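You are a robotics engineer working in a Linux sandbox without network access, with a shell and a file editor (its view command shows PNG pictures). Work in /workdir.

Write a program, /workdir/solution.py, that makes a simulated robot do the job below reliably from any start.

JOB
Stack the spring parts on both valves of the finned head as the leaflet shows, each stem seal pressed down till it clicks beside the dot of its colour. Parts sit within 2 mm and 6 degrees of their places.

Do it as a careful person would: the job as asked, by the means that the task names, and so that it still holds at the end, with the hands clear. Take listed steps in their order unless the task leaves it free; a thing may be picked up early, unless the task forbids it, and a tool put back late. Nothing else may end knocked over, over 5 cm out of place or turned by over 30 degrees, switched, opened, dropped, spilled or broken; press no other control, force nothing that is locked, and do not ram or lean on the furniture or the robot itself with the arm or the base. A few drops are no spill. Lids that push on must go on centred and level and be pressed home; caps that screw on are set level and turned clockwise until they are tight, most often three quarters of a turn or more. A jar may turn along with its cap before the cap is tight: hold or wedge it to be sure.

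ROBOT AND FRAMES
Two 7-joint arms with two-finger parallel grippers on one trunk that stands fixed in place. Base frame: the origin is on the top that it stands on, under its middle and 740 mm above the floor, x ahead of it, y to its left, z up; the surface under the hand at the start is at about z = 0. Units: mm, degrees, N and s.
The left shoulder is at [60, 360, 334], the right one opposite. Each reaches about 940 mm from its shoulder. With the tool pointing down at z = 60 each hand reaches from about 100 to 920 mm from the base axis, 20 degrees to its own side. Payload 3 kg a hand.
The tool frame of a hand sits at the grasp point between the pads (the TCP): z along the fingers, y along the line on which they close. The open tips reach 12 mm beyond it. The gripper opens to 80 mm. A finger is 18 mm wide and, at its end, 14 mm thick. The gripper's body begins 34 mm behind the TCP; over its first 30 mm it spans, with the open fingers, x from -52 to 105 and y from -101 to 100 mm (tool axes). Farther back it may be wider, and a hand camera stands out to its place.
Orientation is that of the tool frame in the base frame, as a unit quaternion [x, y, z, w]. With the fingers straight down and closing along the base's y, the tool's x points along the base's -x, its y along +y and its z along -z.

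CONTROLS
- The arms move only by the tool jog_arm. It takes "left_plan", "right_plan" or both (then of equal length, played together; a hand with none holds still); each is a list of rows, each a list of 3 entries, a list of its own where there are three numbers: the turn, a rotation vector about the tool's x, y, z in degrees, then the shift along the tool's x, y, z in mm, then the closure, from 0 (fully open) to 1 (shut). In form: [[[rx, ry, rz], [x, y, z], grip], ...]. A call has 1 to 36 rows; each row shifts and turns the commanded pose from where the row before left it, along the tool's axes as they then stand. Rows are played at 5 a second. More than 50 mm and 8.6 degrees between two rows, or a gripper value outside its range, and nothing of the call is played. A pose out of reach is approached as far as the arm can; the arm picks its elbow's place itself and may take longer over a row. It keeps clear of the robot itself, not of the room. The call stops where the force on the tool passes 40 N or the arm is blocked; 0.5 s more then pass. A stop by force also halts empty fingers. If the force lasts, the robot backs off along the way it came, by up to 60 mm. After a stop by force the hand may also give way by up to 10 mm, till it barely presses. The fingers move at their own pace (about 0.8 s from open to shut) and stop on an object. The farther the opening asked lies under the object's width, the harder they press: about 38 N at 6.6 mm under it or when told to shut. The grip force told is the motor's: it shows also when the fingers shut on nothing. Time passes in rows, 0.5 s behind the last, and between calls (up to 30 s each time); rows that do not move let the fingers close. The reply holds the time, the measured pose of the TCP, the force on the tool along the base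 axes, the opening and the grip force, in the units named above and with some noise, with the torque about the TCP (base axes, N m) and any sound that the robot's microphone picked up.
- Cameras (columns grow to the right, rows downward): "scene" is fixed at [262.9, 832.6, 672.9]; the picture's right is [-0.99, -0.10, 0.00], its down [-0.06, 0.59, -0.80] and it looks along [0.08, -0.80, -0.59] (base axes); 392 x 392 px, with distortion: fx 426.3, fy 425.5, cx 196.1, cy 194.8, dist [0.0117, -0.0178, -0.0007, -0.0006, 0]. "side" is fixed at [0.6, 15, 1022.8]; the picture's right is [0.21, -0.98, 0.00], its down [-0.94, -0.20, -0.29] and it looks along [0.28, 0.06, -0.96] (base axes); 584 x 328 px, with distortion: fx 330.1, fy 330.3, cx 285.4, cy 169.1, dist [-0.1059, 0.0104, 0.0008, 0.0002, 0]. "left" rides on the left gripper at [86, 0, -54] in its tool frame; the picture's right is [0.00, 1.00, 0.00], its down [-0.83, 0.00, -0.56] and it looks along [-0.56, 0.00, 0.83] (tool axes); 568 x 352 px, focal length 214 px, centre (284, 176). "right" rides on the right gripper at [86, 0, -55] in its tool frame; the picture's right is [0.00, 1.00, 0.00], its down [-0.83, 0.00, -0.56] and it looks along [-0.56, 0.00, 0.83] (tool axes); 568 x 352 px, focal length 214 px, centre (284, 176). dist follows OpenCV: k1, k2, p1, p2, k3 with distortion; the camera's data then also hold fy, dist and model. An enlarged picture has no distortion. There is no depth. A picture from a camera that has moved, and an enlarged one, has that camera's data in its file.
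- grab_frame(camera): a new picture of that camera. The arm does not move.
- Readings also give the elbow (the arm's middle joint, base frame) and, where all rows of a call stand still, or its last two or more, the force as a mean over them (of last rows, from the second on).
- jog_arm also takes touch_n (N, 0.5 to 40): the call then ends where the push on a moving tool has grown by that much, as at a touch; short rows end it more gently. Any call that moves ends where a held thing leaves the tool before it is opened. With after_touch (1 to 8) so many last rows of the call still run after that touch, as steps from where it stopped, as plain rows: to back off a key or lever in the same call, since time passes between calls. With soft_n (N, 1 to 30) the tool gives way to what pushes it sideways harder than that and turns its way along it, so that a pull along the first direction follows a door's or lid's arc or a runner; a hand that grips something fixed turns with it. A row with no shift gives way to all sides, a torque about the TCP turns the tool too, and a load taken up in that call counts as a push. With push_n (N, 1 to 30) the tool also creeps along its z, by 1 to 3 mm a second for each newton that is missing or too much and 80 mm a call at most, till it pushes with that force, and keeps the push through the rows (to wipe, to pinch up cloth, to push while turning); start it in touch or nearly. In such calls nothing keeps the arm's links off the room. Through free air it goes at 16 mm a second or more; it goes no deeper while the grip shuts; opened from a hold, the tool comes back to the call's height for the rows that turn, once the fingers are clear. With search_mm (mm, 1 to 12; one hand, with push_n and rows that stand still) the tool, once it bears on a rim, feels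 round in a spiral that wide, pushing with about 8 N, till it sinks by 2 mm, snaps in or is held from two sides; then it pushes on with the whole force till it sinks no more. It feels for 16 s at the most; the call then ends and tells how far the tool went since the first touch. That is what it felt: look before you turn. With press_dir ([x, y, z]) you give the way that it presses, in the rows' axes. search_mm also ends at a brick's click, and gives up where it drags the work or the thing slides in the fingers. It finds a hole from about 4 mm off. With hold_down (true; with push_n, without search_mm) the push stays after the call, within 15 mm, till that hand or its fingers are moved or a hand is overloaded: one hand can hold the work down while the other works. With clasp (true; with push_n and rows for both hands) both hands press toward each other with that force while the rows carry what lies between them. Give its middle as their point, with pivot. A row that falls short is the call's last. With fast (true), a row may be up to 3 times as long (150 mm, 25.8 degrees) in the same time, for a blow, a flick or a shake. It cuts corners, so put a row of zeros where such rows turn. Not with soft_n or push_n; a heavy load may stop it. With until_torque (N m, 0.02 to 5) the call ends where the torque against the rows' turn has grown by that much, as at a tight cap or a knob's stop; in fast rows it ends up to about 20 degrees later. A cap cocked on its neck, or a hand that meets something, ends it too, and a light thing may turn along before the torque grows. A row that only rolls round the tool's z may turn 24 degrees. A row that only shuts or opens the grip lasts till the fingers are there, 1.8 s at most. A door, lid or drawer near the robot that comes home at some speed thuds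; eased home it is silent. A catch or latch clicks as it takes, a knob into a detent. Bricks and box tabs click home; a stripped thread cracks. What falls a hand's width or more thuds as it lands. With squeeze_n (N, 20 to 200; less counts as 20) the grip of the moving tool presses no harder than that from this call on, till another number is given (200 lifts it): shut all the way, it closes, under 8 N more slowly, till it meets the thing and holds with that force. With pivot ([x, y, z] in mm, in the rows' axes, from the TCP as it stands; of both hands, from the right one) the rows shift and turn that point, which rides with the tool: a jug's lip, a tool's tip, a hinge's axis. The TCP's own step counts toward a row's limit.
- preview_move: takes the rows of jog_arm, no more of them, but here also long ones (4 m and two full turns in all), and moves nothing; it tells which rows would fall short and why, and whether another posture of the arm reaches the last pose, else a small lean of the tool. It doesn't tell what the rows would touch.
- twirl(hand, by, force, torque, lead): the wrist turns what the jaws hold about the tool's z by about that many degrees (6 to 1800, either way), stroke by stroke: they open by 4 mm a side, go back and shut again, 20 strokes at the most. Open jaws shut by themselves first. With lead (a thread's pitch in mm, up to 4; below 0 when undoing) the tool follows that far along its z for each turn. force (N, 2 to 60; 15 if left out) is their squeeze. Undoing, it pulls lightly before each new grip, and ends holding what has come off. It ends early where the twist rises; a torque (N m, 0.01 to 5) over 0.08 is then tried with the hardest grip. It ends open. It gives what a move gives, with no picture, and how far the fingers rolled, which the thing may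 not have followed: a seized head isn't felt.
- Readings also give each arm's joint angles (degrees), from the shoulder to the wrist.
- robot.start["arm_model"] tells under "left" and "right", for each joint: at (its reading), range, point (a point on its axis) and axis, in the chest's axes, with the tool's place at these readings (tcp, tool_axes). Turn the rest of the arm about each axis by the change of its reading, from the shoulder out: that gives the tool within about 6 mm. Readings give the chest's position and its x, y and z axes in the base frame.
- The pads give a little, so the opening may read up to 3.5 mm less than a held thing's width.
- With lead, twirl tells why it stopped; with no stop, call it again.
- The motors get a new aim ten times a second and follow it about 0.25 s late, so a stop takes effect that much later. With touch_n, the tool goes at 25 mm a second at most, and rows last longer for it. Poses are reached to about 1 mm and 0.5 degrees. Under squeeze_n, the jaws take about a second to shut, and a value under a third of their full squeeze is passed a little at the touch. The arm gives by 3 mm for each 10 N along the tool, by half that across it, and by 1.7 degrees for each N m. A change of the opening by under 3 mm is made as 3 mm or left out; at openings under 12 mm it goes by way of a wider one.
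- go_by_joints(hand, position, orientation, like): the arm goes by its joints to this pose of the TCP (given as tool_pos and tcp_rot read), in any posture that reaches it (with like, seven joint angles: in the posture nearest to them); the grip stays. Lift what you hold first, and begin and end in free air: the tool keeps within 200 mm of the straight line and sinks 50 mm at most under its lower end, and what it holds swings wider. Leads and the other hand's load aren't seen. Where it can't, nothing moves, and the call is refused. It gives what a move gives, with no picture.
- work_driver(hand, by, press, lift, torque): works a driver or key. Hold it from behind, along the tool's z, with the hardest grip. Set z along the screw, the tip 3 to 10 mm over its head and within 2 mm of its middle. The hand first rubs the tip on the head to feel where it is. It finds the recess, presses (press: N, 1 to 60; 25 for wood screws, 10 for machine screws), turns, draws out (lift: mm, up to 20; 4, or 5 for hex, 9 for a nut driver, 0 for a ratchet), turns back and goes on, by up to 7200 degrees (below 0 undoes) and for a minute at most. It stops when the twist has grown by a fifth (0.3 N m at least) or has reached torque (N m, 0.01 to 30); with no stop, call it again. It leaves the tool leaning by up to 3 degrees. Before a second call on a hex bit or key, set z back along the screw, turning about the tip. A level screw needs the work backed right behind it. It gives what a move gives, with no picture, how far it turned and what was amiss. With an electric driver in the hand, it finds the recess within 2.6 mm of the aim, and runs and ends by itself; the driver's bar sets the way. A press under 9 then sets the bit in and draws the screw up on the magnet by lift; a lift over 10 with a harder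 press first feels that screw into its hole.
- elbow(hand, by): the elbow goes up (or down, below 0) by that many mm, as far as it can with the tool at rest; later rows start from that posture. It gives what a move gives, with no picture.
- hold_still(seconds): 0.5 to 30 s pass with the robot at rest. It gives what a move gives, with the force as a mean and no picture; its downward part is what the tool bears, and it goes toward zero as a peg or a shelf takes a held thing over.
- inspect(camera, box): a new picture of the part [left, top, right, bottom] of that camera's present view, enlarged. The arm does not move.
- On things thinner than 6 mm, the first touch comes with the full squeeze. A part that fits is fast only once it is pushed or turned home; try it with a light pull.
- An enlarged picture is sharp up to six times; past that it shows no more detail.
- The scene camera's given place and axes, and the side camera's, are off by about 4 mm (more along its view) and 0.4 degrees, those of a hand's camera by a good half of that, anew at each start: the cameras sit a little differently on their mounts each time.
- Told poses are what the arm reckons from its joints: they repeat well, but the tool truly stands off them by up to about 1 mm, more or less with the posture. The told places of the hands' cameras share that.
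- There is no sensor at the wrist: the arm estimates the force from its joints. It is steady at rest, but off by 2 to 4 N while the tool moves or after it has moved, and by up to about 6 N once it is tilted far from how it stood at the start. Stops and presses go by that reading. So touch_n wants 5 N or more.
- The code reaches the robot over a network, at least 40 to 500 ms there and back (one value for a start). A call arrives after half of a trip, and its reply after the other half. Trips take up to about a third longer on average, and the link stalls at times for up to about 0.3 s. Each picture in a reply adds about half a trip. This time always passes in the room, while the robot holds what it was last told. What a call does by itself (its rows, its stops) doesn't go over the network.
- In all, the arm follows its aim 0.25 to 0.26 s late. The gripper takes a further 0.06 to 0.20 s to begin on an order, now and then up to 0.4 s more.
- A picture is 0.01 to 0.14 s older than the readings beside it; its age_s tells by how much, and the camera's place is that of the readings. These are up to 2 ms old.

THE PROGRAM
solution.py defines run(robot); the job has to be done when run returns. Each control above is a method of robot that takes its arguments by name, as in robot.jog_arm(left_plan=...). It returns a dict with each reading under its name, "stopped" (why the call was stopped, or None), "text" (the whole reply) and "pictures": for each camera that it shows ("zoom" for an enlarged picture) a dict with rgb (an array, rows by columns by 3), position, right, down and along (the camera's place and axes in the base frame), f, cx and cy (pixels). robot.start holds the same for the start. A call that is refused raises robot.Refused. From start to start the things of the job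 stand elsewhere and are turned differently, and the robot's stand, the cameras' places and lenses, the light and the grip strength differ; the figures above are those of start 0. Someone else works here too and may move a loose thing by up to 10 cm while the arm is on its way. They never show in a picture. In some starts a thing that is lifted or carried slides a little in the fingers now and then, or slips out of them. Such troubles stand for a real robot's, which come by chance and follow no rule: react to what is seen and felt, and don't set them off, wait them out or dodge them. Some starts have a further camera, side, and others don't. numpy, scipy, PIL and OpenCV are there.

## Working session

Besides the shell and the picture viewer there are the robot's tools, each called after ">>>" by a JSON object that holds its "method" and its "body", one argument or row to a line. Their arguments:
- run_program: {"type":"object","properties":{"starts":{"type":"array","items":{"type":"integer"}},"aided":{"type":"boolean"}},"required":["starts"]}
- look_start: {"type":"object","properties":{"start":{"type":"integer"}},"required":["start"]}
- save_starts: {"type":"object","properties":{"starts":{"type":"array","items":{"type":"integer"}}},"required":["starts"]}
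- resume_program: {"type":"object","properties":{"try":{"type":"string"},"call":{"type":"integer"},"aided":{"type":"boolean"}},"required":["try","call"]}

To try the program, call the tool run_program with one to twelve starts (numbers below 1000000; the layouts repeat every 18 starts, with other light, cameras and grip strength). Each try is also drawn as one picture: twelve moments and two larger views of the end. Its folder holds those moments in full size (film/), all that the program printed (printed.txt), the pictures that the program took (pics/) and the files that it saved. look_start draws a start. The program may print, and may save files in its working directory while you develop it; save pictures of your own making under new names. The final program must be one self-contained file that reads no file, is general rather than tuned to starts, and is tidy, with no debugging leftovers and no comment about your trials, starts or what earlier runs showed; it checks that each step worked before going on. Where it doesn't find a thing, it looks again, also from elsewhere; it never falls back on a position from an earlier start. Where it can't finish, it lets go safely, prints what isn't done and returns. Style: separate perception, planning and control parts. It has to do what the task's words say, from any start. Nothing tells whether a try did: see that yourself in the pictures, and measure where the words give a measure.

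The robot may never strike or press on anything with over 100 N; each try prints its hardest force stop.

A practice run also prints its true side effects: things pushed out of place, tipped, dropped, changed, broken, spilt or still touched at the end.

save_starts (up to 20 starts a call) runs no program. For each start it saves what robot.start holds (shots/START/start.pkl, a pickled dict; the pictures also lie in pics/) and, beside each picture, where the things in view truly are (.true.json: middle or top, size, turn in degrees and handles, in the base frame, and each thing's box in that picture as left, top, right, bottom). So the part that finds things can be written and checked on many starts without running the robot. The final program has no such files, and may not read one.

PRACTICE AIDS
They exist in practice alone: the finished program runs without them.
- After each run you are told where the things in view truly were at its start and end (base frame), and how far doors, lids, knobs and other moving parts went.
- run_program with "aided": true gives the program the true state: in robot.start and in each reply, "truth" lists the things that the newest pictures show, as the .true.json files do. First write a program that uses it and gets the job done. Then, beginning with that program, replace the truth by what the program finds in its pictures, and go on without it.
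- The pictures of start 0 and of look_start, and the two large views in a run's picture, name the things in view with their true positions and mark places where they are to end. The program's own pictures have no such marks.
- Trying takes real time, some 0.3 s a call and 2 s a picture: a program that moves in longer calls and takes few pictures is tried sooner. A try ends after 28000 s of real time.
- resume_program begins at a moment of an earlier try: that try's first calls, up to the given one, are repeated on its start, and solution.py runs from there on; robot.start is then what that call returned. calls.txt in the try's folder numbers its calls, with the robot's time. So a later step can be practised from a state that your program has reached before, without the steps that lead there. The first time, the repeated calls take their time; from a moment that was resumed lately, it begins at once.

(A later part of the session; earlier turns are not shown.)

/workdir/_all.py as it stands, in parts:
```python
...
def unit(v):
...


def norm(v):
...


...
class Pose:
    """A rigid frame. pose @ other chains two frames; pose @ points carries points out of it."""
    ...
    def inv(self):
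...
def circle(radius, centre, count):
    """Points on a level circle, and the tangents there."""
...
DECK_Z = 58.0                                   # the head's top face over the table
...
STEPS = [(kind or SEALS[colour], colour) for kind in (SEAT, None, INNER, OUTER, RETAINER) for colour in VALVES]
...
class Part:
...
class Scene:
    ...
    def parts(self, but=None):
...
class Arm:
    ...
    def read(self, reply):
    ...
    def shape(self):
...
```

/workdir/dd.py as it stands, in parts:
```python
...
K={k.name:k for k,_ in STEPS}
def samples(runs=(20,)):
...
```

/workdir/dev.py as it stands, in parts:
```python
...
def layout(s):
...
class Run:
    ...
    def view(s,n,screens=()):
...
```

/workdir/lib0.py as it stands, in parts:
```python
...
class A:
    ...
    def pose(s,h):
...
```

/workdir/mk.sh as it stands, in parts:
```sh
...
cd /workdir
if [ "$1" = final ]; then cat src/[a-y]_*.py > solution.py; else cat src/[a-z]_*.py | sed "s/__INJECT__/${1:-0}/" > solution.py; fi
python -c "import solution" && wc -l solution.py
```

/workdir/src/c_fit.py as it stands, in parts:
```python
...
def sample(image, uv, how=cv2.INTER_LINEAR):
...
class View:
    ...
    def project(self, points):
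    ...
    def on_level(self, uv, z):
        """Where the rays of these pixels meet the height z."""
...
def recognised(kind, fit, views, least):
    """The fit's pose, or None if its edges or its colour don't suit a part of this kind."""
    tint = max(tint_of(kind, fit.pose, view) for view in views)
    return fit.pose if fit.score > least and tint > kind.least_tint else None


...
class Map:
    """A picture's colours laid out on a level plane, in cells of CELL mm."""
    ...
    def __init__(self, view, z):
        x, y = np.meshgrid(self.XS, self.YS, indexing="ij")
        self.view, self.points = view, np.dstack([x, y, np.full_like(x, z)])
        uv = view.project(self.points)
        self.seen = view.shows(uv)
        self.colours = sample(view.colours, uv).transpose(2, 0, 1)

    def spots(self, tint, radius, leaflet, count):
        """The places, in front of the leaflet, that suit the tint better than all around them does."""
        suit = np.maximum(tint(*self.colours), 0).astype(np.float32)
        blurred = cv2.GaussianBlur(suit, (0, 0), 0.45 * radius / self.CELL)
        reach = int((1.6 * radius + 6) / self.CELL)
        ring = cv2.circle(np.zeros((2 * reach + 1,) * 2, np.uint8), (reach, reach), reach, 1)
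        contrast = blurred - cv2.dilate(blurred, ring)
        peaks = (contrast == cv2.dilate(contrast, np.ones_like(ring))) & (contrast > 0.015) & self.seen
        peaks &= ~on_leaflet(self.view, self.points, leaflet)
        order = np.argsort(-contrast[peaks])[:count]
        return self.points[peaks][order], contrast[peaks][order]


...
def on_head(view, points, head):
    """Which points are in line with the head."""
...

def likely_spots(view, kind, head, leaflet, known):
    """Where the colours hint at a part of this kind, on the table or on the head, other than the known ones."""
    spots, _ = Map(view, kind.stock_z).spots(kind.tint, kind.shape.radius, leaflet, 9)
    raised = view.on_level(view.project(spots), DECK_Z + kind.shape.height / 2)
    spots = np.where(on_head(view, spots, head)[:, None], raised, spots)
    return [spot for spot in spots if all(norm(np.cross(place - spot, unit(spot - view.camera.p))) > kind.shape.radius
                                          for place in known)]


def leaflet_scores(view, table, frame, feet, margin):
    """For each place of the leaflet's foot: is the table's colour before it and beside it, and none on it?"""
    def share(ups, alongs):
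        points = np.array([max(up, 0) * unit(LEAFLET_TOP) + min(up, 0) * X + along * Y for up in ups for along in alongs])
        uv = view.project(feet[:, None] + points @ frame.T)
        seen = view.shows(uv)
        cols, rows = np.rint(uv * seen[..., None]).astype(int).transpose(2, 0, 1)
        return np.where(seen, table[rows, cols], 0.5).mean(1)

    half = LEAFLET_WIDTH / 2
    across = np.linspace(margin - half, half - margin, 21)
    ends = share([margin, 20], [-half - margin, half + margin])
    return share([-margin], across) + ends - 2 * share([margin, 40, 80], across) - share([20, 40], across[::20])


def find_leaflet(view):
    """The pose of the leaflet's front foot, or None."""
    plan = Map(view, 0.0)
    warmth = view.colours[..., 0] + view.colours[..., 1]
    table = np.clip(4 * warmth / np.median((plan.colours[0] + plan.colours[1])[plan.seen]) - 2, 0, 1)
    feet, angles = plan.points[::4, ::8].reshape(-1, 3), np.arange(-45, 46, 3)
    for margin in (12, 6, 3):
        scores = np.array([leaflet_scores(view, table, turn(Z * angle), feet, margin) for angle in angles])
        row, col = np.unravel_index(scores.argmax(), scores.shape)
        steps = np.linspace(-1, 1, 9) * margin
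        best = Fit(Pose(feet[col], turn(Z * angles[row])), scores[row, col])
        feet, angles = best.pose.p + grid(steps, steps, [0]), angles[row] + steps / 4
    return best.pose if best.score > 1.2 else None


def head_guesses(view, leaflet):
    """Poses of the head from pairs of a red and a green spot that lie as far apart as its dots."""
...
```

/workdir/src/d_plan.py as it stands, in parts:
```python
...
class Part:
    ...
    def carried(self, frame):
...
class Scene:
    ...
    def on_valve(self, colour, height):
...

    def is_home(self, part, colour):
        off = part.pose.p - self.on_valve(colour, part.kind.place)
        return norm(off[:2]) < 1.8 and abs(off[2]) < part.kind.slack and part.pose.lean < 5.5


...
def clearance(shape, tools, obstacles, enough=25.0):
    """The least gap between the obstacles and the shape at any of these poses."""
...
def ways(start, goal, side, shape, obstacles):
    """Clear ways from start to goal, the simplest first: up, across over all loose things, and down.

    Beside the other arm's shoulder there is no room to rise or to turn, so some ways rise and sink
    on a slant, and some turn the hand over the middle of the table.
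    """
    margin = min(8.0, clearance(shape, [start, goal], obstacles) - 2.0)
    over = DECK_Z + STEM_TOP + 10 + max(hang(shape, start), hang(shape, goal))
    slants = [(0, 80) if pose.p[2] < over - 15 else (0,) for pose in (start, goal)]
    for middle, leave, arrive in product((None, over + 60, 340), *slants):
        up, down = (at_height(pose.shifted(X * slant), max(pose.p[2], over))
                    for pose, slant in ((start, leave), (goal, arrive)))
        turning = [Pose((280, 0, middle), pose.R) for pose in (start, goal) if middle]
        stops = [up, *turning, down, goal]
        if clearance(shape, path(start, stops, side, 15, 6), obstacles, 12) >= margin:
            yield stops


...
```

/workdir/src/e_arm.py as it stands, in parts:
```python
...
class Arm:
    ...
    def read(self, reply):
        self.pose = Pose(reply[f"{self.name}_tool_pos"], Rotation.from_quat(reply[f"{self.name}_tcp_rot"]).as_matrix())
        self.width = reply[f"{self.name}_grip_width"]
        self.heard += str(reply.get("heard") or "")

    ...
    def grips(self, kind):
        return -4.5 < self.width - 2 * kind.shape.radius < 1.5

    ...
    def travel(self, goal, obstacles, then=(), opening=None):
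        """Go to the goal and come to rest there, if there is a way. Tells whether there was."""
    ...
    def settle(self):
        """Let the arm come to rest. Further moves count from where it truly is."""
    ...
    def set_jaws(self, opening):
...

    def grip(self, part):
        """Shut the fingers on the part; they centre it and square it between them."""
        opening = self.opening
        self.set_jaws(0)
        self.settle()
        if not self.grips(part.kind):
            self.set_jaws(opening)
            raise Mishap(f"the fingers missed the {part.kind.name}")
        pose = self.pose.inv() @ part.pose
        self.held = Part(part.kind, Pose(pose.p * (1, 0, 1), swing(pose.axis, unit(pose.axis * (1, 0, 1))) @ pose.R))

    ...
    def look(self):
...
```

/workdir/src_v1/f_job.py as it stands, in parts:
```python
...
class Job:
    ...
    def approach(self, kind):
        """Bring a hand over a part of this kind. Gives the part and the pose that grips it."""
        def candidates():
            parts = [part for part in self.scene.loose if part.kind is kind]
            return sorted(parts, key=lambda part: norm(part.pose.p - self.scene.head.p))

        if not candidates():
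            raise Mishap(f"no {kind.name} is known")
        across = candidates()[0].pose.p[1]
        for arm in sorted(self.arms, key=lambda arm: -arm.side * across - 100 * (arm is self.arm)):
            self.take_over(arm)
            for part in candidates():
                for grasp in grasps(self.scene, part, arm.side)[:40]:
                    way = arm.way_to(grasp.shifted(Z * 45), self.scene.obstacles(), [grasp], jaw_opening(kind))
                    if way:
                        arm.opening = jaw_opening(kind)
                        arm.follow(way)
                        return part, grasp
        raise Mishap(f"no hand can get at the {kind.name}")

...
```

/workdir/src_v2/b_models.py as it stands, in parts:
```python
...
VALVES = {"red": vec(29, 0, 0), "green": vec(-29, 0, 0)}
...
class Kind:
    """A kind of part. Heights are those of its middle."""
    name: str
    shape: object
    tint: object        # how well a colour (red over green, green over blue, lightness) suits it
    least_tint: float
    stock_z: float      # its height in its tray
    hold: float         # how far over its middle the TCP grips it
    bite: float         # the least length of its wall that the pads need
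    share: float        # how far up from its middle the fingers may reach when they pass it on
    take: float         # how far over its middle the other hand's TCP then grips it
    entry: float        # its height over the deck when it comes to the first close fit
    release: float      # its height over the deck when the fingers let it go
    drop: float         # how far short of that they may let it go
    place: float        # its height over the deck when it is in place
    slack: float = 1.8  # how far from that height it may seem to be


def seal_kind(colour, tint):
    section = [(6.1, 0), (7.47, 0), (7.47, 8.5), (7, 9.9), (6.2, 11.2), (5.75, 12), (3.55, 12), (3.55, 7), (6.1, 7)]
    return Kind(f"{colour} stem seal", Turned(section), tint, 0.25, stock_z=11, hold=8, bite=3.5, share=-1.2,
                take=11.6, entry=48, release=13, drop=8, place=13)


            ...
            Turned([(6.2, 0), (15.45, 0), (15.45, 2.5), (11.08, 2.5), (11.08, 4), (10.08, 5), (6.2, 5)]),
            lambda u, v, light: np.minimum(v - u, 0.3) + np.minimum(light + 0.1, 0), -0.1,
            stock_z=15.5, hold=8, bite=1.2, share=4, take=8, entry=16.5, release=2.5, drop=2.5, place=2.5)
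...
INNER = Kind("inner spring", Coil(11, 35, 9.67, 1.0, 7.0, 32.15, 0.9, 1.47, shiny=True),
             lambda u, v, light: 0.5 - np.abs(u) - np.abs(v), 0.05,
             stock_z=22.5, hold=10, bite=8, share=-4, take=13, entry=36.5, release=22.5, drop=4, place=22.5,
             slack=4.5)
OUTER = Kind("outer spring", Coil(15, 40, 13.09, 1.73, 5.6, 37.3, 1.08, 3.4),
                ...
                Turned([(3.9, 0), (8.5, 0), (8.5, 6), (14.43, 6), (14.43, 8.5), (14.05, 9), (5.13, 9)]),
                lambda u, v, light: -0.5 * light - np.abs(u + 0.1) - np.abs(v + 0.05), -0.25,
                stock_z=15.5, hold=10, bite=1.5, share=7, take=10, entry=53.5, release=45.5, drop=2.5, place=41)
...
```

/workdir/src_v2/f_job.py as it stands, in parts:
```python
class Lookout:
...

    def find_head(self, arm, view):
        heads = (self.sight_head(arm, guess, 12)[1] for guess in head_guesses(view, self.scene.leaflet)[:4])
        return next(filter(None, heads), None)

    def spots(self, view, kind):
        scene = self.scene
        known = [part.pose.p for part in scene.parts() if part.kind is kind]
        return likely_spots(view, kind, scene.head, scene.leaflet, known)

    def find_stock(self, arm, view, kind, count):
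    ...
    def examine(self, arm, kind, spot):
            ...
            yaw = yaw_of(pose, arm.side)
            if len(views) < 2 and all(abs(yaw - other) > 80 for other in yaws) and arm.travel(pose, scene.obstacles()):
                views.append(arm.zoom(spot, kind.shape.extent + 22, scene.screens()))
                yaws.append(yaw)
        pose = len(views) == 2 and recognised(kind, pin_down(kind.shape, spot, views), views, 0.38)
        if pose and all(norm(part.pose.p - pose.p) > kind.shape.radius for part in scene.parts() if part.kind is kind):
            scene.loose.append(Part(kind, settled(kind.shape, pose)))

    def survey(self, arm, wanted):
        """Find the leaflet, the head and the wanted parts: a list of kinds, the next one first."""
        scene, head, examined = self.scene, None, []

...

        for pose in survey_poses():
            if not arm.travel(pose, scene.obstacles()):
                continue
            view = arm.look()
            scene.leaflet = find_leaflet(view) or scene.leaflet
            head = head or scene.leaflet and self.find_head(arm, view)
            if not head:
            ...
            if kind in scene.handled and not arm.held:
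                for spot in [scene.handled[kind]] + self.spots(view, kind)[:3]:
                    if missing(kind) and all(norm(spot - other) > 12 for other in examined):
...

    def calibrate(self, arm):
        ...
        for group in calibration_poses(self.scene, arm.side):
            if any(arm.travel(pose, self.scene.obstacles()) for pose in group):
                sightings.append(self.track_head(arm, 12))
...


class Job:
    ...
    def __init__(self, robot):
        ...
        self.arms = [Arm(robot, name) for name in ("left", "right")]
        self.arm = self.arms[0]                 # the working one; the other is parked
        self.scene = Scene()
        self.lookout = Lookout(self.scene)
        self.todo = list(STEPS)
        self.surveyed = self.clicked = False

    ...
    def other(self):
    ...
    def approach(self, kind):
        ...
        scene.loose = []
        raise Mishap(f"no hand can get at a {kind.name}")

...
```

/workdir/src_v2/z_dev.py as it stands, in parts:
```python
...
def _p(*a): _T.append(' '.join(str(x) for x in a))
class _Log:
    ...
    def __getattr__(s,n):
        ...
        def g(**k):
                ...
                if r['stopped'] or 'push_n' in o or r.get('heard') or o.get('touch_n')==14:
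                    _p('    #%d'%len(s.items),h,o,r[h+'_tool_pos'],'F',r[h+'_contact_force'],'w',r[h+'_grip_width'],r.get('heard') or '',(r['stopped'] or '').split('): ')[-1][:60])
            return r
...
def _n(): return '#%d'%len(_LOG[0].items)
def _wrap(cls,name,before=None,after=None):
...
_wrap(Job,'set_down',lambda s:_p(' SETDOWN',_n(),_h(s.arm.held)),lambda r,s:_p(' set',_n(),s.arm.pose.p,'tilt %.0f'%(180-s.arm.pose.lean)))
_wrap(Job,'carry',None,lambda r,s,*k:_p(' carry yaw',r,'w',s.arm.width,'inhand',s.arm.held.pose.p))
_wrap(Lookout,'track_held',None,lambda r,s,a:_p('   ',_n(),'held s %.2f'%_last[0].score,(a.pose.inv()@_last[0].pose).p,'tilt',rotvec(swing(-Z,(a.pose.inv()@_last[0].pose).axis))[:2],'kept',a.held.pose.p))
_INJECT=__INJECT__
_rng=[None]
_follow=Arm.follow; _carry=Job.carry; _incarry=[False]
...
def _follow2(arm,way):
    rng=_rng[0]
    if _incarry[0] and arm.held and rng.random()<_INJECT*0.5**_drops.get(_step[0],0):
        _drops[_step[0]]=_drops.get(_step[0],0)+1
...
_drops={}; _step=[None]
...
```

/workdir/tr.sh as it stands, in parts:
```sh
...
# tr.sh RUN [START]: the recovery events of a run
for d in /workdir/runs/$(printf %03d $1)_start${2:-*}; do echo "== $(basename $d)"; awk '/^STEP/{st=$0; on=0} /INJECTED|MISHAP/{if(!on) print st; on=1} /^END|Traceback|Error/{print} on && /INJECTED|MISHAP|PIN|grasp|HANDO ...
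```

```bash
cd /workdir; sed -i 's/return best.pose if best.score > 1.2 else None/return best.pose if best.score > 1.5 else None/' src/c_fit.py
python - <<'E'
s=open('src/c_fit.py').read()
a=s.index('def likely_spots'); b=s.index('def leaflet_scores')
new='''def likely_spots(view, kind, head, leaflet, known):
    """Where the colours hint at a part of this kind, on the table or on the head, other than the known parts."""
    spots, _ = Map(view, kind.stock_z).spots(kind.tint, kind.shape.radius, leaflet, 16)
    raised = view.on_level(view.project(spots), DECK_Z + kind.shape.height / 2)
    spots = np.where(on_head(view, spots, head)[:, None], raised, spots)
    return [spot for spot in spots if all(
        norm(np.cross(part.pose.p - spot, unit(spot - view.camera.p))) > 0.9 * part.kind.shape.extent for part in known)]


'''
open('src/c_fit.py','w').write(s[:a]+new+s[b:])
E
cat > t_k.py <<'E'
from dd import *
import dev,sys
from multiprocessing import Pool
cv2.setNumThreads(1)
S=samples()
def known(r):
    out=[]
    for t in r['all']:
        k=[k for k in K.values() if k.name.split()[-1] in t['name'] and (k.name.split()[0] in t['name'] or k.name.split()[0]=='spring')]
        if k and norm(np.array(t['centre'])-r['truth']['centre'])>1: out.append(Part(k[0],Pose(t['centre'])))
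    return out
def one(i):
    r=S[i]; k=r['k']; c=np.array(r['truth']['centre']); far=r['far'] if isinstance(r['far'],list) else [r['far']]
    o=[]
    for n in far:
        v=r['R'].view(n); sp=likely_spots(v,k,Pose(*r['head']),Pose(*r['leaflet']),known(r))
        d=[norm(p-c) for p in sp]; j=[a for a,x in enumerate(d) if x<18]
        o.append((j[0] if j else None,len(sp),round(d[j[0]]) if j else None))
    return i,k.name,c.round(),r['truth']['tilt'],o
if __name__=='__main__':
    print({t['name'] for t in S[0]['all']})
    with Pool(2) as p:
        for o in p.map(one,range(len(S))):
            if o[4][0][0]!=0: print(*o)
E
python t_k.py
```

```text
{'seal tray', 'inner spring', 'spring leaflet', 'outer spring', 'green stem seal', 'spring retainer', 'spring seat', 'red stem seal', 'spring tray', 'finned head'}
0 spring seat [211. 176.  13.] 20 [(1, 4, 7), (0, 5, 4)]
1 red stem seal [262. 229.  11.] 0 [(1, 2, 1), (1, 2, 1)]
6 spring seat [276. 150.  16.] 32 [(1, 6, 6), (0, 4, 4)]
11 inner spring [ 290. -110.   11.] 90 [(None, 3, None), (None, 1, None)]
13 spring seat [324.   9.   6.] 158 [(1, 9, 11), (None, 3, None)]
14 green stem seal [273. 110.  11.] 0 [(1, 4, 1), (1, 7, 2)]
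20 inner spring [ 325. -292.   23.] 0 [(None, 1, None), (0, 1, 1)]
31 green stem seal [255.  32.  14.] 28 [(1, 3, 3), (0, 7, 4)]
33 red stem seal [327. 110.  15.] 16 [(1, 2, 4), (1, 2, 4)]
38 spring seat [270. 146.  16.] 34 [(1, 5, 4), (0, 4, 0)]
40 green stem seal [271. 209.  15.] 17 [(1, 2, 4), (1, 3, 4)]
42 spring retainer [354. 264.  13.] 11 [(None, 0, None), (None, 0, None)]
48 green stem seal [223. 211.  11.] 0 [(1, 2, 1), (1, 4, 1)]
53 outer spring [ 527. -648. -725.] 90 [(None, 0, None), (None, 0, None)]
58 green stem seal [186.  57.   6.] 0 [(None, 3, None), (None, 4, None)]
59 red stem seal [250. 206.  11.] 0 [(1, 3, 2), (1, 2, 0)]
61 spring seat [284. 205.  17.] 10 [(1, 4, 3), (1, 5, 2)]
```

```bash
cd /workdir; python - <<'E'
from t_k import *
ims=[]
for i in (11,42,58,20,13):
    r=S[i]; k=r['k']; c=np.array(r['truth']['centre']); col=[]
    for n in r['far']:
        v=r['R'].view(n); u=v.project(c).astype(int)
        sp,con=Map(v,k.stock_z).spots(k.tint,k.shape.radius,Pose(*r['leaflet']),16)
        im=cv2.resize(v.rgb[:,:,::-1].astype(np.uint8),None,fx=3,fy=3,interpolation=cv2.INTER_CUBIC)
        for p,cc in zip(sp,con): q=tuple((v.project(p)*3+1).astype(int)); cv2.circle(im,q,3,(255,0,255),-1); cv2.putText(im,'%.2f'%cc,q,0,.4,(255,0,255))
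        cv2.circle(im,tuple(u*3+1),30,(0,255,0),1)
        im=cv2.copyMakeBorder(im,160,160,160,160,0)[u[1]*3:u[1]*3+320,u[0]*3:u[0]*3+320]; col.append(im)
    ims.append(np.vstack(col))
cv2.imwrite('v/a.png',np.hstack(ims))
E
```

```text
(no output)
```

View /workdir/v/a.png

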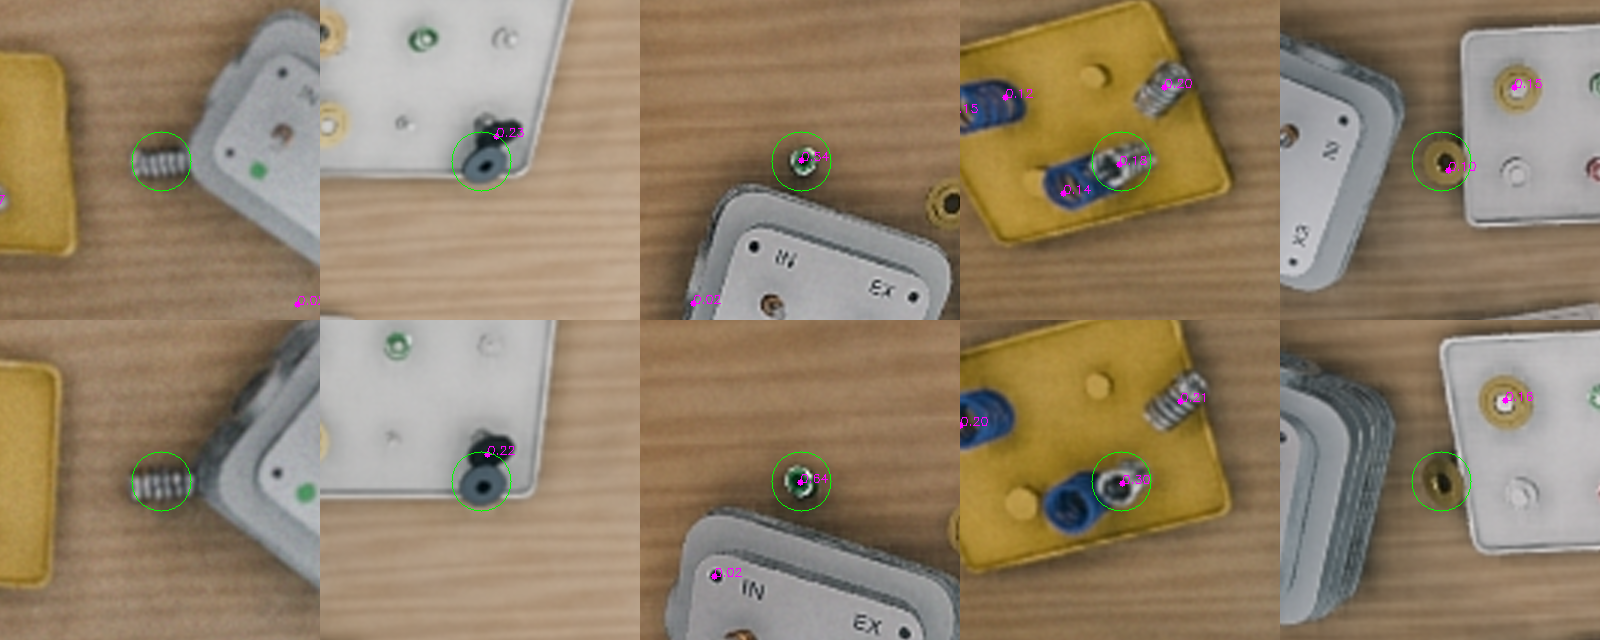

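```bash
cd /workdir; python - <<'E'
def sub(f,a,b):
    s=open(f).read(); assert s.count(a)==1,(f,a,s.count(a)); open(f,'w').write(s.replace(a,b))
c='src/c_fit.py'
sub(c,'''        self.colours = sample(view.colours, uv).transpose(2, 0, 1)
''','''        self.colours = sample(view.colours, uv).transpose(2, 0, 1)
        self.detail = sample(cv2.GaussianBlur(np.linalg.norm(view.edge_field, axis=2), (0, 0), 1.0), uv)
''')
sub(c,'''        """The places, in front of the leaflet, that suit the tint better than all around them does."""
        suit = np.maximum(tint(*self.colours), 0).astype(np.float32)
''','''        """The places, in front of the leaflet, that have more detail of this tint than all around them has."""
        suit = np.maximum(tint(*self.colours), 0) * self.detail
''')
sub(c,"(contrast > 0.015)","(contrast > 0.008)")
E
python t_k.py; cat > t_k2.py <<'E'
from dev import *
from multiprocessing import Pool
cv2.setNumThreads(1)
K={k.name:k for k,_ in STEPS}
def one(a):
    run,s=a; r=Run(run,s); L=layout(s); out=[]
    for h in ('left','right'):
        n=[i+1 for i,it in enumerate(r.it) if it[0]=='grab_frame' and it[1]['camera']==h][0]
        v=r.view(n); lf=find_leaflet(v)
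        if not lf: out.append('NOLEAF'); continue
        hp=[f for f in r.fits if f[1]=='head' and f[0]>n][0]; head=Pose(hp[2],hp[3])
        g=head_guesses(v,lf); o=[[i for i,x in enumerate(g) if norm(x.p-head.p)<10][:1],len(g)]
        if (run,h)!=(19,'left'):
            known=[]
            for k in sorted(K.values(),key=lambda k:-k.shape.extent):
                ts=[np.array(t['centre']) for t in L if t['name']==k.name]
                sp=likely_spots(v,k,head,lf,known)
                o.append(''.join(str(([i for i,x in enumerate(sp) if norm(x-t)<10]+['X'])[0]) for t in ts))
                known+=[Part(k,Pose(t)) for t in ts]
        out.append(o)
    return a,out
if __name__=='__main__':
    A=[(run,int(d.split('start')[1])) for run in (19,22,23) for d in sorted(glob.glob(f'runs/{run:03d}_start*'))]
    with Pool(2) as p:
        for o in p.map(one,A): print(*o)
E
python t_k2.py
```

```text
{'spring seat', 'finned head', 'spring tray', 'spring leaflet', 'inner spring', 'spring retainer', 'outer spring', 'seal tray', 'red stem seal', 'green stem seal'}
0 spring seat [211. 176.  13.] 20 [(1, 6, 7), (1, 6, 3)]
1 red stem seal [262. 229.  11.] 0 [(1, 2, 3), (1, 2, 1)]
6 spring seat [276. 150.  16.] 32 [(1, 7, 4), (0, 6, 4)]
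7 spring seat [315. 101.   3.] 0 [(1, 8, 14), (0, 7, 14)]
11 inner spring [ 290. -110.   11.] 90 [(2, 12, 14), (9, 12, 12)]
13 spring seat [324.   9.   6.] 158 [(1, 6, 12), (1, 5, 16)]
14 green stem seal [273. 110.  11.] 0 [(1, 5, 1), (1, 9, 1)]
20 inner spring [ 325. -292.   23.] 0 [(None, 11, None), (0, 14, 1)]
26 spring seat [323. 147.  16.] 34 [(1, 7, 3), (1, 5, 6)]
28 inner spring [ 341. -196.   16.] 90 [(1, 11, 8), (0, 15, 7)]
31 green stem seal [255.  32.  14.] 28 [(1, 9, 4), (0, 13, 4)]
33 red stem seal [327. 110.  15.] 16 [(1, 2, 4), (1, 2, 4)]
35 spring seat [325.  48.  16.] 35 [(1, 8, 6), (0, 9, 6)]
38 spring seat [270. 146.  16.] 34 [(1, 9, 4), (1, 6, 0)]
40 green stem seal [271. 209.  15.] 17 [(1, 2, 4), (1, 5, 4)]
42 spring retainer [354. 264.  13.] 11 [(None, 1, None), (None, 7, None)]
45 inner spring [ 331. -172.   19.] 78 [(2, 13, 5), (2, 13, 6)]
48 green stem seal [223. 211.  11.] 0 [(1, 2, 1), (1, 3, 1)]
52 spring seat [244. 129.  12.] 17 [(1, 6, 9), (1, 4, 10)]
53 outer spring [ 527. -648. -725.] 90 [(None, 2, None), (None, 0, None)]
55 inner spring [ 240. -207.   16.] 90 [(1, 14, 7), (1, 14, 7)]
57 spring seat [210. 152.   3.] 0 [(1, 8, 14), (1, 8, 13)]
58 green stem seal [186.  57.   6.] 0 [(None, 3, None), (None, 6, None)]
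59 red stem seal [250. 206.  11.] 0 [(1, 3, 2), (1, 2, 0)]
61 spring seat [284. 205.  17.] 10 [(1, 7, 3), (1, 8, 3)]
(19, 0) [[[0], 3], [[0], 3, '01', '01', '10', '01', '1', '1']]
(19, 10) [[[1], 4], [[0], 2, '01', '10', '02', '01', '1', '1']]
(19, 11) [[[0], 3], [[0], 1, '01', '10', '03', '01', '1', '1']]
(19, 12) [[[0], 3], [[0], 1, '10', '01', '13', '01', '1', '1']]
(19, 13) [[[0], 4], [[0], 6, '10', '01', '01', '01', '', '']]
(19, 14) [[[0], 5], [[0], 2, '10', '01', '10', '01', '1', '1']]
(19, 15) [[[0], 4], [[0], 2, '10', '10', '12', '01', '', '']]
(19, 16) [[[1], 4], [[0], 3, '10', '10', '13', '01', '1', '1']]
(19, 17) [[[0], 2], [[0], 1, '01', '10', '03', '01', '1', '1']]
(19, 20) [[[0], 4], [[0], 2, '01', '10', '02', '01', '1', '1']]
(19, 8) [[[0], 4], [[0], 1, '01', '01', '23', '01', '1', '1']]
(19, 9) [[[0], 5], [[0], 2, '10', '10', '12', '01', '1', '1']]
(22, 0) [[[0], 1, '10', '10', '01', '01', '1', '1'], [[0], 1, '01', '10', '01', '01', '1', '1']]
(22, 2) [[[0], 1, '01', '01', '13', '01', '1', '1'], [[0], 3, '10', '01', '02', '01', '1', '1']]
(22, 5) [[[0], 5, '10', '10', '03', '01', '1', '1'], [[0], 1, '01', '01', '03', '01', '1', '1']]
(23, 0) [[[0], 1, '10', '10', '01', '01', '1', '1'], [[0], 1, '10', '10', '10', '01', '1', '1']]
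(23, 1) [[[0], 2, '01', '01', '13', '01', '1', '1'], [[0], 1, '01', '01', '13', '01', '1', '1']]
(23, 3) [[[0], 1, '01', '01', '13', '01', '1', '1'], [[0], 1, '10', '01', '23', '01', '1', '1']]
(23, 4) [[[0], 2, '01', '01', '13', '01', '1', '1'], [[0], 1, '10', '01', '01', '01', '1', '1']]
```

```bash
cd /workdir; python - <<'E'
def sub(f,a,b):
    s=open(f).read(); assert s.count(a)==1,(f,a,s.count(a)); open(f,'w').write(s.replace(a,b))
c='src/c_fit.py'
sub(c,'''        self.detail = sample(cv2.GaussianBlur(np.linalg.norm(view.edge_field, axis=2), (0, 0), 1.0), uv)
''','''        self.detail = sample(cv2.GaussianBlur(np.linalg.norm(view.edge_field, axis=2), (0, 0), 1.0), uv)
''')
sub(c,'''    def spots(self, tint, radius, leaflet, count):
        """The places, in front of the leaflet, that have more detail of this tint than all around them has."""
        suit = np.maximum(tint(*self.colours), 0) * self.detail
''','''    def spots(self, tint, radius, leaflet, count, by_detail=False):
        """The places, in front of the leaflet, that suit the tint better than all around them does.

        By detail, plain faces of that tint don't count.
        """
        suit = np.maximum(tint(*self.colours), 0) * (2 * self.detail if by_detail else 1)
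''')
sub(c,"(contrast > 0.008)","(contrast > 0.015)")
sub(c,"def likely_spots(view, kind, head, leaflet, known):","def likely_spots(view, kind, head, leaflet, known, by_detail=False):")
sub(c,"kind.shape.radius, leaflet, 16)","kind.shape.radius, leaflet, 16, by_detail)")
E
python t_k2.py; python - <<'E'
from t_k import *
r=S[58]; print(r['head'][0],[ (t['centre'],t['yaw']) for t in r['all'] if t['name']=='finned head'], Pose(*r['head']).inv()@np.array(r['truth']['centre']))
E
```

```text
(19, 0) [[[0], 3], [[0], 3, '01', '01', '01', '01', '1', '1']]
(19, 10) [[[1], 3], [[0], 2, '01', '01', '01', '01', '1', '1']]
(19, 11) [[[0], 3], [[0], 2, '01', '01', '02', '01', '1', '1']]
(19, 12) [[[0], 3], [[0], 1, '10', '10', '02', '01', '1', '1']]
(19, 13) [[[0], 4], [[0], 5, '10', '01', '01', '01', '', '']]
(19, 14) [[[0], 4], [[0], 2, '01', '01', '01', '01', '1', '1']]
(19, 15) [[[0], 3], [[0], 2, '01', '01', '02', '01', '', '']]
(19, 16) [[[1], 3], [[0], 2, '10', '10', '03', '01', '1', '1']]
(19, 17) [[[0], 2], [[0], 1, '01', '10', '01', '01', '1', '1']]
(19, 20) [[[0], 4], [[0], 2, '10', '01', '01', '01', '1', '1']]
(19, 8) [[[0], 2], [[0], 1, '10', '01', '02', '01', '1', '1']]
(19, 9) [[[0], 4], [[0], 1, '10', '01', '02', '01', '1', '1']]
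(22, 0) [[[0], 1, '10', '10', '01', '01', '1', '1'], [[0], 2, '01', '10', '01', '01', '1', '1']]
(22, 2) [[[0], 2, '01', '01', '02', '01', '1', '1'], [[0], 3, '10', '01', '01', '01', '1', '1']]
(22, 5) [[[0], 2, '10', '10', '02', '01', '1', '1'], [[0], 3, '01', '01', '01', '01', '1', '1']]
(23, 0) [[[0], 2, '10', '10', '01', '01', '1', '1'], [[0], 1, '01', '10', '01', '01', '1', '1']]
(23, 1) [[[0], 2, '01', '01', '02', '01', '1', '1'], [[0], 1, '01', '10', '03', '01', '1', '1']]
(23, 3) [[[0], 1, '01', '01', '02', '01', '1', '1'], [[0], 2, '10', '01', '03', '01', '1', '1']]
(23, 4) [[[0], 2, '01', '01', '01', '01', '1', '1'], [[0], 1, '01', '10', '01', '01', '1', '1']]
[184.85  61.34  57.94] [([273.0, 64.0, 54.0], 73.0), ([273.0, 64.0, 54.0], 73.0)] [ -3.86  -2.29 -51.94]
```

```bash
cd /workdir; cat runs/019_*/trace.txt runs/022_*/trace.txt runs/023_*/trace.txt | grep -E ' (fit|PIN) ' | sed 's/  */ /g' | python -c "
import sys,re,collections,numpy as np
D=collections.defaultdict(list)
for l in sys.stdin:
    m=re.search(r'(fit|PIN) (.*) (OK|no) s (\S+) t (\S+) \[(.*)\]',l)
    if not m: continue
    z=float(m[6].split()[2]); D[(m[2].replace('red ','').replace('green ',''),m[1],'valve' if z>58 else 'low',m[3])].append((float(m[4]),float(m[5])))
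for k in sorted(D):
    a=np.array(D[k]); print(k,len(a),'s',np.percentile(a[:,0],[0,5,50,100]).round(2),'t',np.percentile(a[:,1],[0,5,50,100]).round(2))
"; grep -A14 'STEP red stem' runs/022_start2/trace.txt | cut -c1-200; grep -h 'PIN inner' runs/023_*/trace.txt | sed 's/  */ /g' | sort -k7,7 -r | head -40
```

```text
STEP red stem seal red #129 t [147.5]
 grasp #133 right [328.46 208.82  19.  ] yaw -30 tilt 0 open 12 inhand [0. 0. 8.] slant 0 bite 6.5
   #134 fit red stem seal OK s 0.74 t 0.69 [328.79 209.94  11.18] lean 0.1 px 9.4
 carry yaw -15 w 14.2 inhand [-0.38 -0.    8.23]
   #142 head OK s 0.92 [314.41   0.25  58.01] -151.54 px 2.8
    #143 held s 0.68 [-0.08  0.23  7.59] tilt [ 0.45 -0.66] kept [-0.38 -0.    8.23]
    #147 right {'touch_n': 14} [288.3, -13.5, 80.5] F [1.6, 0.2, 1.0] w 14.2  the force on the tool changed by as much as was asked; the c
    #148 right {'push_n': 25} [288.4, -13.6, 78.5] F [-2.4, -5.5, 24.3] w 14.0 snap 
   #152 head OK s 0.90 [314.38   0.5   58.01] -151.53 px 2.8
   #153 fit red stem seal OK s 0.67 t 0.91 [288.8  -13.29  71.23] lean 0.5 px 7.8
STEP green stem seal green #153 t [181.5]
 grasp #157 right [272.6  208.99  19.  ] yaw -30 tilt 0 open 12 inhand [0. 0. 8.] slant 0 bite 6.5
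   #158 fit green stem seal OK s 0.73 t 0.92 [272.69 210.19  11.17] lean 0.1 px 9.2
 carry yaw -15 w 14.2 inhand [ 0.5  -0.    8.22]
   #166 head OK s 0.91 [314.35   0.64  58.06] -151.51 px 2.8
 #739 PIN inner spring no s 0.49 t -0.13 [ 255.24 -295.16 24.47] lean 6.9 px 4.1
 #282 PIN inner spring no s 0.49 t -0.19 [ 312.22 -298.39 20.69] lean 5.3 px 3.9
 #947 PIN inner spring no s 0.46 t -0.15 [ 255.94 -295.73 21.06] lean 4.1 px 4.0
 #939 PIN inner spring no s 0.46 t -0.10 [ 311.9 -298.87 18.85] lean 5.6 px 3.9
 #833 PIN inner spring OK s 0.46 t 0.06 [ 255.24 -295.97 22.35] lean 7.3 px 4.0
 #441 PIN inner spring no s 0.46 t -0.10 [ 255.47 -295.17 24.65] lean 7.3 px 4.1
 #571 PIN inner spring no s 0.45 t -0.19 [ 219.96 -209.72 22.14] lean 5.0 px 3.9
 #340 PIN inner spring no s 0.45 t -0.07 [ 255.28 -295.51 21.49] lean 3.7 px 4.2
 #916 PIN inner spring no s 0.44 t 0.02 [ 311.61 -299.28 19.92] lean 3.3 px 4.3
 #841 PIN inner spring no s 0.44 t -0.16 [ 311.21 -298.54 17.83] lean 3.6 px 3.9
 #708 PIN inner spring no s 0.44 t -0.11 [ 311.18 -298.47 21.59] lean 1.2 px 4.3
 #651 PIN inner spring no s 0.44 t -0.08 [ 312.21 -298.98 18.89] lean 3.9 px 4.1
 #637 PIN inner spring no s 0.44 t 0.01 [ 255.14 -295.61 24.3 ] lean 5.0 px 4.0
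 #629 PIN inner spring no s 0.44 t -0.15 [ 310.85 -298.52 23.79] lean 4.6 px 4.0
 #614 PIN inner spring no s 0.44 t -0.04 [ 312.7 -299.06 21.58] lean 2.2 px 4.3
 #606 PIN inner spring no s 0.44 t -0.05 [ 256.02 -296.26 21.28] lean 2.6 px 4.3
 #555 PIN inner spring no s 0.44 t -0.18 [ 275.39 -216.43 24.07] lean 6.4 px 3.9
 #535 PIN inner spring no s 0.44 t -0.09 [ 310.04 -298.46 21.65] lean 2.3 px 4.0
 #533 PIN inner spring no s 0.44 t -0.16 [ 220.05 -209.15 20.99] lean 2.3 px 4.2
 #525 PIN inner spring no s 0.44 t -0.20 [ 276.21 -217.24 23.2 ] lean 3.0 px 4.2
 #496 PIN inner spring no s 0.44 t -0.13 [ 255.41 -295.5 23.11] lean 4.8 px 4.4
 #433 PIN inner spring no s 0.44 t -0.12 [ 311.02 -299.34 21.98] lean 6.2 px 4.0
 #266 PIN inner spring no s 0.44 t -0.06 [ 311.88 -299.24 19.11] lean 3.7 px 4.3
 #855 PIN inner spring no s 0.43 t -0.14 [ 311.29 -298.67 23.12] lean 5.0 px 4.2
 #761 PIN inner spring no s 0.43 t -0.20 [ 311.93 -298.85 20.52] lean 3.3 px 4.1
 #753 PIN inner spring no s 0.43 t -0.10 [ 255.15 -295.27 24.39] lean 6.6 px 4.2
 #716 PIN inner spring no s 0.43 t -0.12 [ 254.77 -295.93 17.52] lean 3.7 px 4.2
 #557 PIN inner spring no s 0.43 t -0.12 [ 254.91 -296.23 19.39] lean 6.0 px 4.1
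 #549 PIN inner spring no s 0.43 t -0.05 [ 309.91 -299.96 20.65] lean 6.9 px 4.1
 #512 PIN inner spring no s 0.43 t -0.04 [ 310.85 -298.73 19.1 ] lean 2.5 px 4.3
 #274 PIN inner spring no s 0.43 t -0.12 [ 255.31 -296.71 19.94] lean 1.5 px 4.3
 #810 PIN inner spring no s 0.42 t -0.03 [ 311.14 -299.58 19.87] lean 2.8 px 4.3
 #731 PIN inner spring no s 0.42 t -0.15 [ 311.09 -299.23 22.06] lean 5.2 px 4.0
 #527 PIN inner spring no s 0.42 t -0.11 [ 255.25 -296.03 22.55] lean 6.8 px 4.0
 #332 PIN inner spring no s 0.42 t -0.18 [ 311.13 -297.91 23.67] lean 2.6 px 4.2
 #961 PIN inner spring no s 0.41 t -0.18 [ 310.72 -299.47 21.19] lean 3.7 px 4.2
 #818 PIN inner spring no s 0.41 t -0.00 [ 255.82 -295.97 22.52] lean 5.1 px 4.4
 #410 PIN inner spring no s 0.41 t -0.09 [ 252.91 -295.6 22.92] lean 6.2 px 4.3
 #297 PIN inner spring no s 0.40 t -0.07 [ 254.9 -296.58 22.48] lean 6.7 px 4.0
 #924 PIN inner spring no s 0.39 t -0.20 [ 255.37 -296.78 19.47] lean 0.5 px 4.3Traceback (most recent call last):
  File "<string>", line 7, in <module>
    z=float(m[6].split()[2]); D[(m[2].replace('red ','').replace('green ',''),m[1],'valve' if z>58 else 'low',m[3])].append((float(m[4]),float(m[5])))
ValueError: could not convert string to float: '24.76]'
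```

```bash
cd /workdir; cat > st.py <<'E'
import sys,re,collections,numpy as np,glob
D=collections.defaultdict(list)
for run in sys.argv[1:]:
  for f in glob.glob(f'runs/{int(run):03d}_*/trace.txt'):
    for l in open(f):
      m=re.search(r'(fit|PIN) (.*) (OK|no) s (\S+) t (\S+) \[(.*?)\]',l)
      if not m: continue
      z=float(m[6].split()[2]); D[(m[2].replace('red ','').replace('green ',''),m[1],'valve' if z>58 else 'low',m[3])].append((float(m[4]),float(m[5])))
for k in sorted(D):
    a=np.array(D[k]); print(*k,len(a),'s',np.percentile(a[:,0],[0,5,50,100]).round(2),'t',np.percentile(a[:,1],[0,5,50,100]).round(2))
E
python st.py 19 22 23; python t_e.py all | grep -E 'inner|bad of'
```

```text
inner spring PIN low OK 1 s [0.46 0.46 0.46 0.46] t [0.06 0.06 0.06 0.06]
inner spring PIN low no 60 s [0.14 0.17 0.42 0.49] t [-0.6  -0.44 -0.11  0.45]
inner spring fit low OK 80 s [0.47 0.55 0.63 0.73] t [0.29 0.31 0.44 0.48]
inner spring fit low no 8 s [0.24 0.25 0.34 0.41] t [-0.39 -0.37 -0.26  0.02]
inner spring fit valve OK 28 s [0.51 0.52 0.59 0.71] t [0.36 0.39 0.45 0.48]
outer spring PIN low OK 1 s [0.69 0.69 0.69 0.69] t [0.43 0.43 0.43 0.43]
outer spring fit low OK 79 s [0.63 0.66 0.74 0.81] t [0.37 0.38 0.42 0.49]
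outer spring fit valve OK 28 s [0.54 0.56 0.64 0.72] t [0.36 0.37 0.42 0.48]
spring retainer PIN low OK 1 s [0.6 0.6 0.6 0.6] t [0.38 0.38 0.38 0.38]
spring retainer fit low OK 77 s [0.61 0.66 0.72 0.85] t [-0.23 -0.06  0.2   0.45]
spring retainer fit low no 1 s [0.39 0.39 0.39 0.39] t [-0.48 -0.48 -0.48 -0.48]
spring retainer fit valve OK 28 s [0.74 0.74 0.82 0.88] t [-0.07 -0.05  0.17  0.43]
spring seat PIN low OK 13 s [0.5  0.6  0.74 0.85] t [0.14 0.18 0.3  0.3 ]
spring seat PIN low no 7 s [0.02 0.03 0.2  0.25] t [0.01 0.01 0.02 0.09]
spring seat PIN valve OK 1 s [0.86 0.86 0.86 0.86] t [0.3 0.3 0.3 0.3]
spring seat PIN valve no 2 s [0.28 0.28 0.28 0.28] t [-0.02 -0.02  0.    0.03]
spring seat fit low OK 85 s [0.62 0.7  0.8  0.89] t [-0.05  0.1   0.23  0.3 ]
spring seat fit low no 6 s [0.01 0.06 0.4  0.61] t [-0.14 -0.14 -0.07  0.08]
spring seat fit valve OK 39 s [0.71 0.76 0.83 0.93] t [0.12 0.13 0.25 0.3 ]
spring seat fit valve no 8 s [0.21 0.23 0.28 0.42] t [0.18 0.18 0.18 0.3 ]
stem seal PIN low OK 15 s [0.51 0.52 0.62 0.71] t [0.97 1.03 1.43 1.53]
stem seal PIN low no 5 s [0.18 0.19 0.22 0.31] t [0.07 0.07 0.08 1.53]
stem seal fit low OK 97 s [0.55 0.62 0.72 0.78] t [0.46 0.53 0.79 1.45]
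stem seal fit low no 1 s [0.29 0.29 0.29 0.29] t [-0.01 -0.01 -0.01 -0.01]
stem seal fit valve OK 34 s [0.58 0.6  0.67 0.72] t [0.77 0.82 0.96 1.72]
    11 inner spring s 0.42 tint 0.47 err [ 0.3 -0.8 -0. ] lean 90/90 6.9s
BAD 20 inner spring s 0.60 tint 0.42 err [-0.5  1.6 -0.3] lean 2/0 6.0s
BAD 27 inner spring s 0.49 tint 0.30 err [-0.7  1.  -1.4] lean 84/81 7.4s
    28 inner spring s 0.51 tint 0.47 err [-0.3  0.   0.2] lean 89/90 7.7s
    43 inner spring s 0.62 tint 0.41 err [-0.3 -0.1  0.1] lean 1/0 7.7s
    45 inner spring s 0.52 tint 0.48 err [ 0.2 -0.8  0.7] lean 80/78 7.2s
    54 inner spring s 0.51 tint 0.45 err [-0.1  0.7  0.5] lean 90/90 7.6s
    55 inner spring s 0.52 tint 0.45 err [ 0.3  0.5 -0.1] lean 89/90 7.3s
5 bad of 60 least good score 0.4173114491583366
```

```bash
cd /workdir; python - <<'E'
def sub(f,a,b):
    s=open(f).read(); assert s.count(a)==1,(f,a,s.count(a)); open(f,'w').write(s.replace(a,b))
b='src/b_models.py'; c='src/c_fit.py'; d='src/d_plan.py'; e='src/e_arm.py'; f='src/f_job.py'
sub(b,'''    slack: float = 1.8  # how far from that height it may seem to be
''','''    slack: float = 1.8  # how far from that height it may seem to be
    clarity: float = 1  # how well its edges show
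    soft: bool = False  # it squashes in a firm grip, unless there is a peg in it
''')
sub(b,"take=11.6, entry=48, release=13, drop=8, place=13)","take=11.6, entry=48, release=13, drop=8, place=13, soft=True)")
sub(b,"np.minimum(light + 0.1, 0), -0.1,","np.minimum(light + 0.1, 0), -0.3,")
sub(b,"np.abs(v), 0.05,","np.abs(v), 0.15,")
sub(b,"             slack=4.5)","             slack=4.5, clarity=0.8)")
sub(b,"np.abs(v + 0.05), -0.25,","np.abs(v + 0.05), -0.33,")
sub(c,"fit.score > least and tint","fit.score > least * kind.clarity and tint")
sub(d,'''    margin = min(8.0, clearance(shape, [start, goal], obstacles) - 2.0)
''','''    margin = min(8.0, clearance(shape, [start], obstacles) - 2.0, max(clearance(shape, [goal], obstacles) - 2.0, 0.0))
''')
sub(d,'''    def is_home(self''','''    def is_new(self, part):
        """Whether the part is none of the known ones."""
        known = self.loose + [other.carried(self.head) for other in self.stacked if other.kind is part.kind]
        return all(norm(other.pose.p - part.pose.p) > 0.6 * part.kind.shape.radius for other in known)

    def is_home(self''')
sub(e,'''        self.width = reply[f"{self.name}_grip_width"]
''','''        self.width, self.squeeze = reply[f"{self.name}_grip_width"], reply[f"{self.name}_gripper_force"]
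''')
sub(e,"        return -4.5 < self.width - 2 * kind.shape.radius < 1.5","        return -4.5 < self.width - 2 * kind.shape.radius < 1.5 and self.squeeze > 1.5")
sub(e,'''        """Shut the fingers on the part; they centre it and square it between them."""
        opening = self.opening
        self.set_jaws(0)
        self.settle()
''','''        """Shut the fingers on the part; they centre it and square it between them."""
        opening = self.opening
        self.shut(part.kind)
''')
sub(e,'''    def grip(self, part):''','''    def shut(self, kind):
        """Shut the fingers, but only a little on a part that gives."""
        for opening in (2 * kind.shape.radius - 2.5, 0) if kind.soft else (0,):
            self.set_jaws(opening)
            self.settle()
            if self.squeeze < 10:
                break

    def grip(self, part):''')
sub(f,'''    def find_head(self, arm, view):''','''    def aim(self, arm, pose):
        """Take the hand to a pose to look from. Tells whether there was room and a way."""
        obstacles = self.scene.obstacles()
        return clearance(arm.shape, [pose], obstacles) > 15 and arm.travel(pose, obstacles)

    def find_head(self, arm, view):''')
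sub(f,'''    def spots(self, view, kind):
        scene = self.scene
        known = [part.pose.p for part in scene.parts() if part.kind is kind]
        return likely_spots(view, kind, scene.head, scene.leaflet, known)
''','''    def spots(self, view, kind, by_detail=False):
        return likely_spots(view, kind, self.scene.head, self.scene.leaflet, self.scene.parts(), by_detail)

    def stray_spots(self, view, kind):
        """Where a part of this kind may be that has left its peg, the likeliest first."""
        valves = [self.scene.on_valve(colour, kind.place + 6) for colour in VALVES]
        return [self.scene.handled[kind], *self.spots(view, kind)[:3], *valves, *self.spots(view, kind, True)[:3]]
''')
sub(f,"for other in yaws) and arm.travel(pose, scene.obstacles()):","for other in yaws) and self.aim(arm, pose):")
sub(f,'''views, 0.38)
        if pose and all(norm(part.pose.p - pose.p) > kind.shape.radius for part in scene.parts() if part.kind is kind):
''','''views, 0.4)
        if pose and scene.is_new(Part(kind, pose)):
''')
sub(f,"        scene, head, examined = self.scene, None, []","        scene, leaflet, head, examined = self.scene, None, None, []")
sub(f,'''            if not arm.travel(pose, scene.obstacles()):
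                continue
            view = arm.look()
            scene.leaflet = find_leaflet(view) or scene.leaflet
''','''            if not self.aim(arm, pose):
                continue
            view = arm.look()
            leaflet = leaflet or find_leaflet(view)
            scene.leaflet = leaflet or scene.leaflet
''')
sub(f,"for spot in [scene.handled[kind]] + self.spots(view, kind)[:3]:","for spot in self.stray_spots(view, kind):")
sub(f,"if any(arm.travel(pose, self.scene.obstacles()) for pose in group):","if any(self.aim(arm, pose) for pose in group):")
sub(f,"no hand can get at a {kind.name}","no hand can get at the {kind.name}")
sub(f,'''        arm = self.arm
        for force, options in''','''        arm = self.arm
        if arm.opening:
            arm.set_jaws(0)
        for force, options in''')
z='src/z_dev.py'
sub(z,"rng.random()<_INJECT*0.5**_drops.get(_step[0],0):","any(w in arm.held.kind.name for w in _WHICH.split(',')) and rng.random()<_INJECT*0.3**_drops.get(_step[0],0):")
sub(z,"_INJECT=__INJECT__\n","_INJECT=__INJECT__; _WHICH='__WHICH__'; STEPS=STEPS[__STEPS__]\n")
sub(z,"'F',r[h+'_contact_force'],'w',r[h+'_grip_width'],","'F',r[h+'_contact_force'],'w',r[h+'_grip_width'],r[h+'_gripper_force'],")
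sub(z,"_wrap(Job,'carry',","_wrap(Arm,'shut',None,lambda r,s,k:_p('    shut',_n(),s.width,s.squeeze))\n_wrap(Job,'carry',")
sub('mk.sh','sed "s/__INJECT__/${1:-0}/"','sed "s/__INJECT__/${1:-0}/; s/__WHICH__/$2/; s/__STEPS__/${3:-:}/"')
sub('tr.sh','SETDOWN|search/','SETDOWN|search|shut|push_n/')
E
./mk.sh 1 seal 0:4; grep -n "_INJECT=" solution.py
```

```text
1799 solution.py
1769:_INJECT=1; _WHICH='seal'; STEPS=STEPS[0:4]
```

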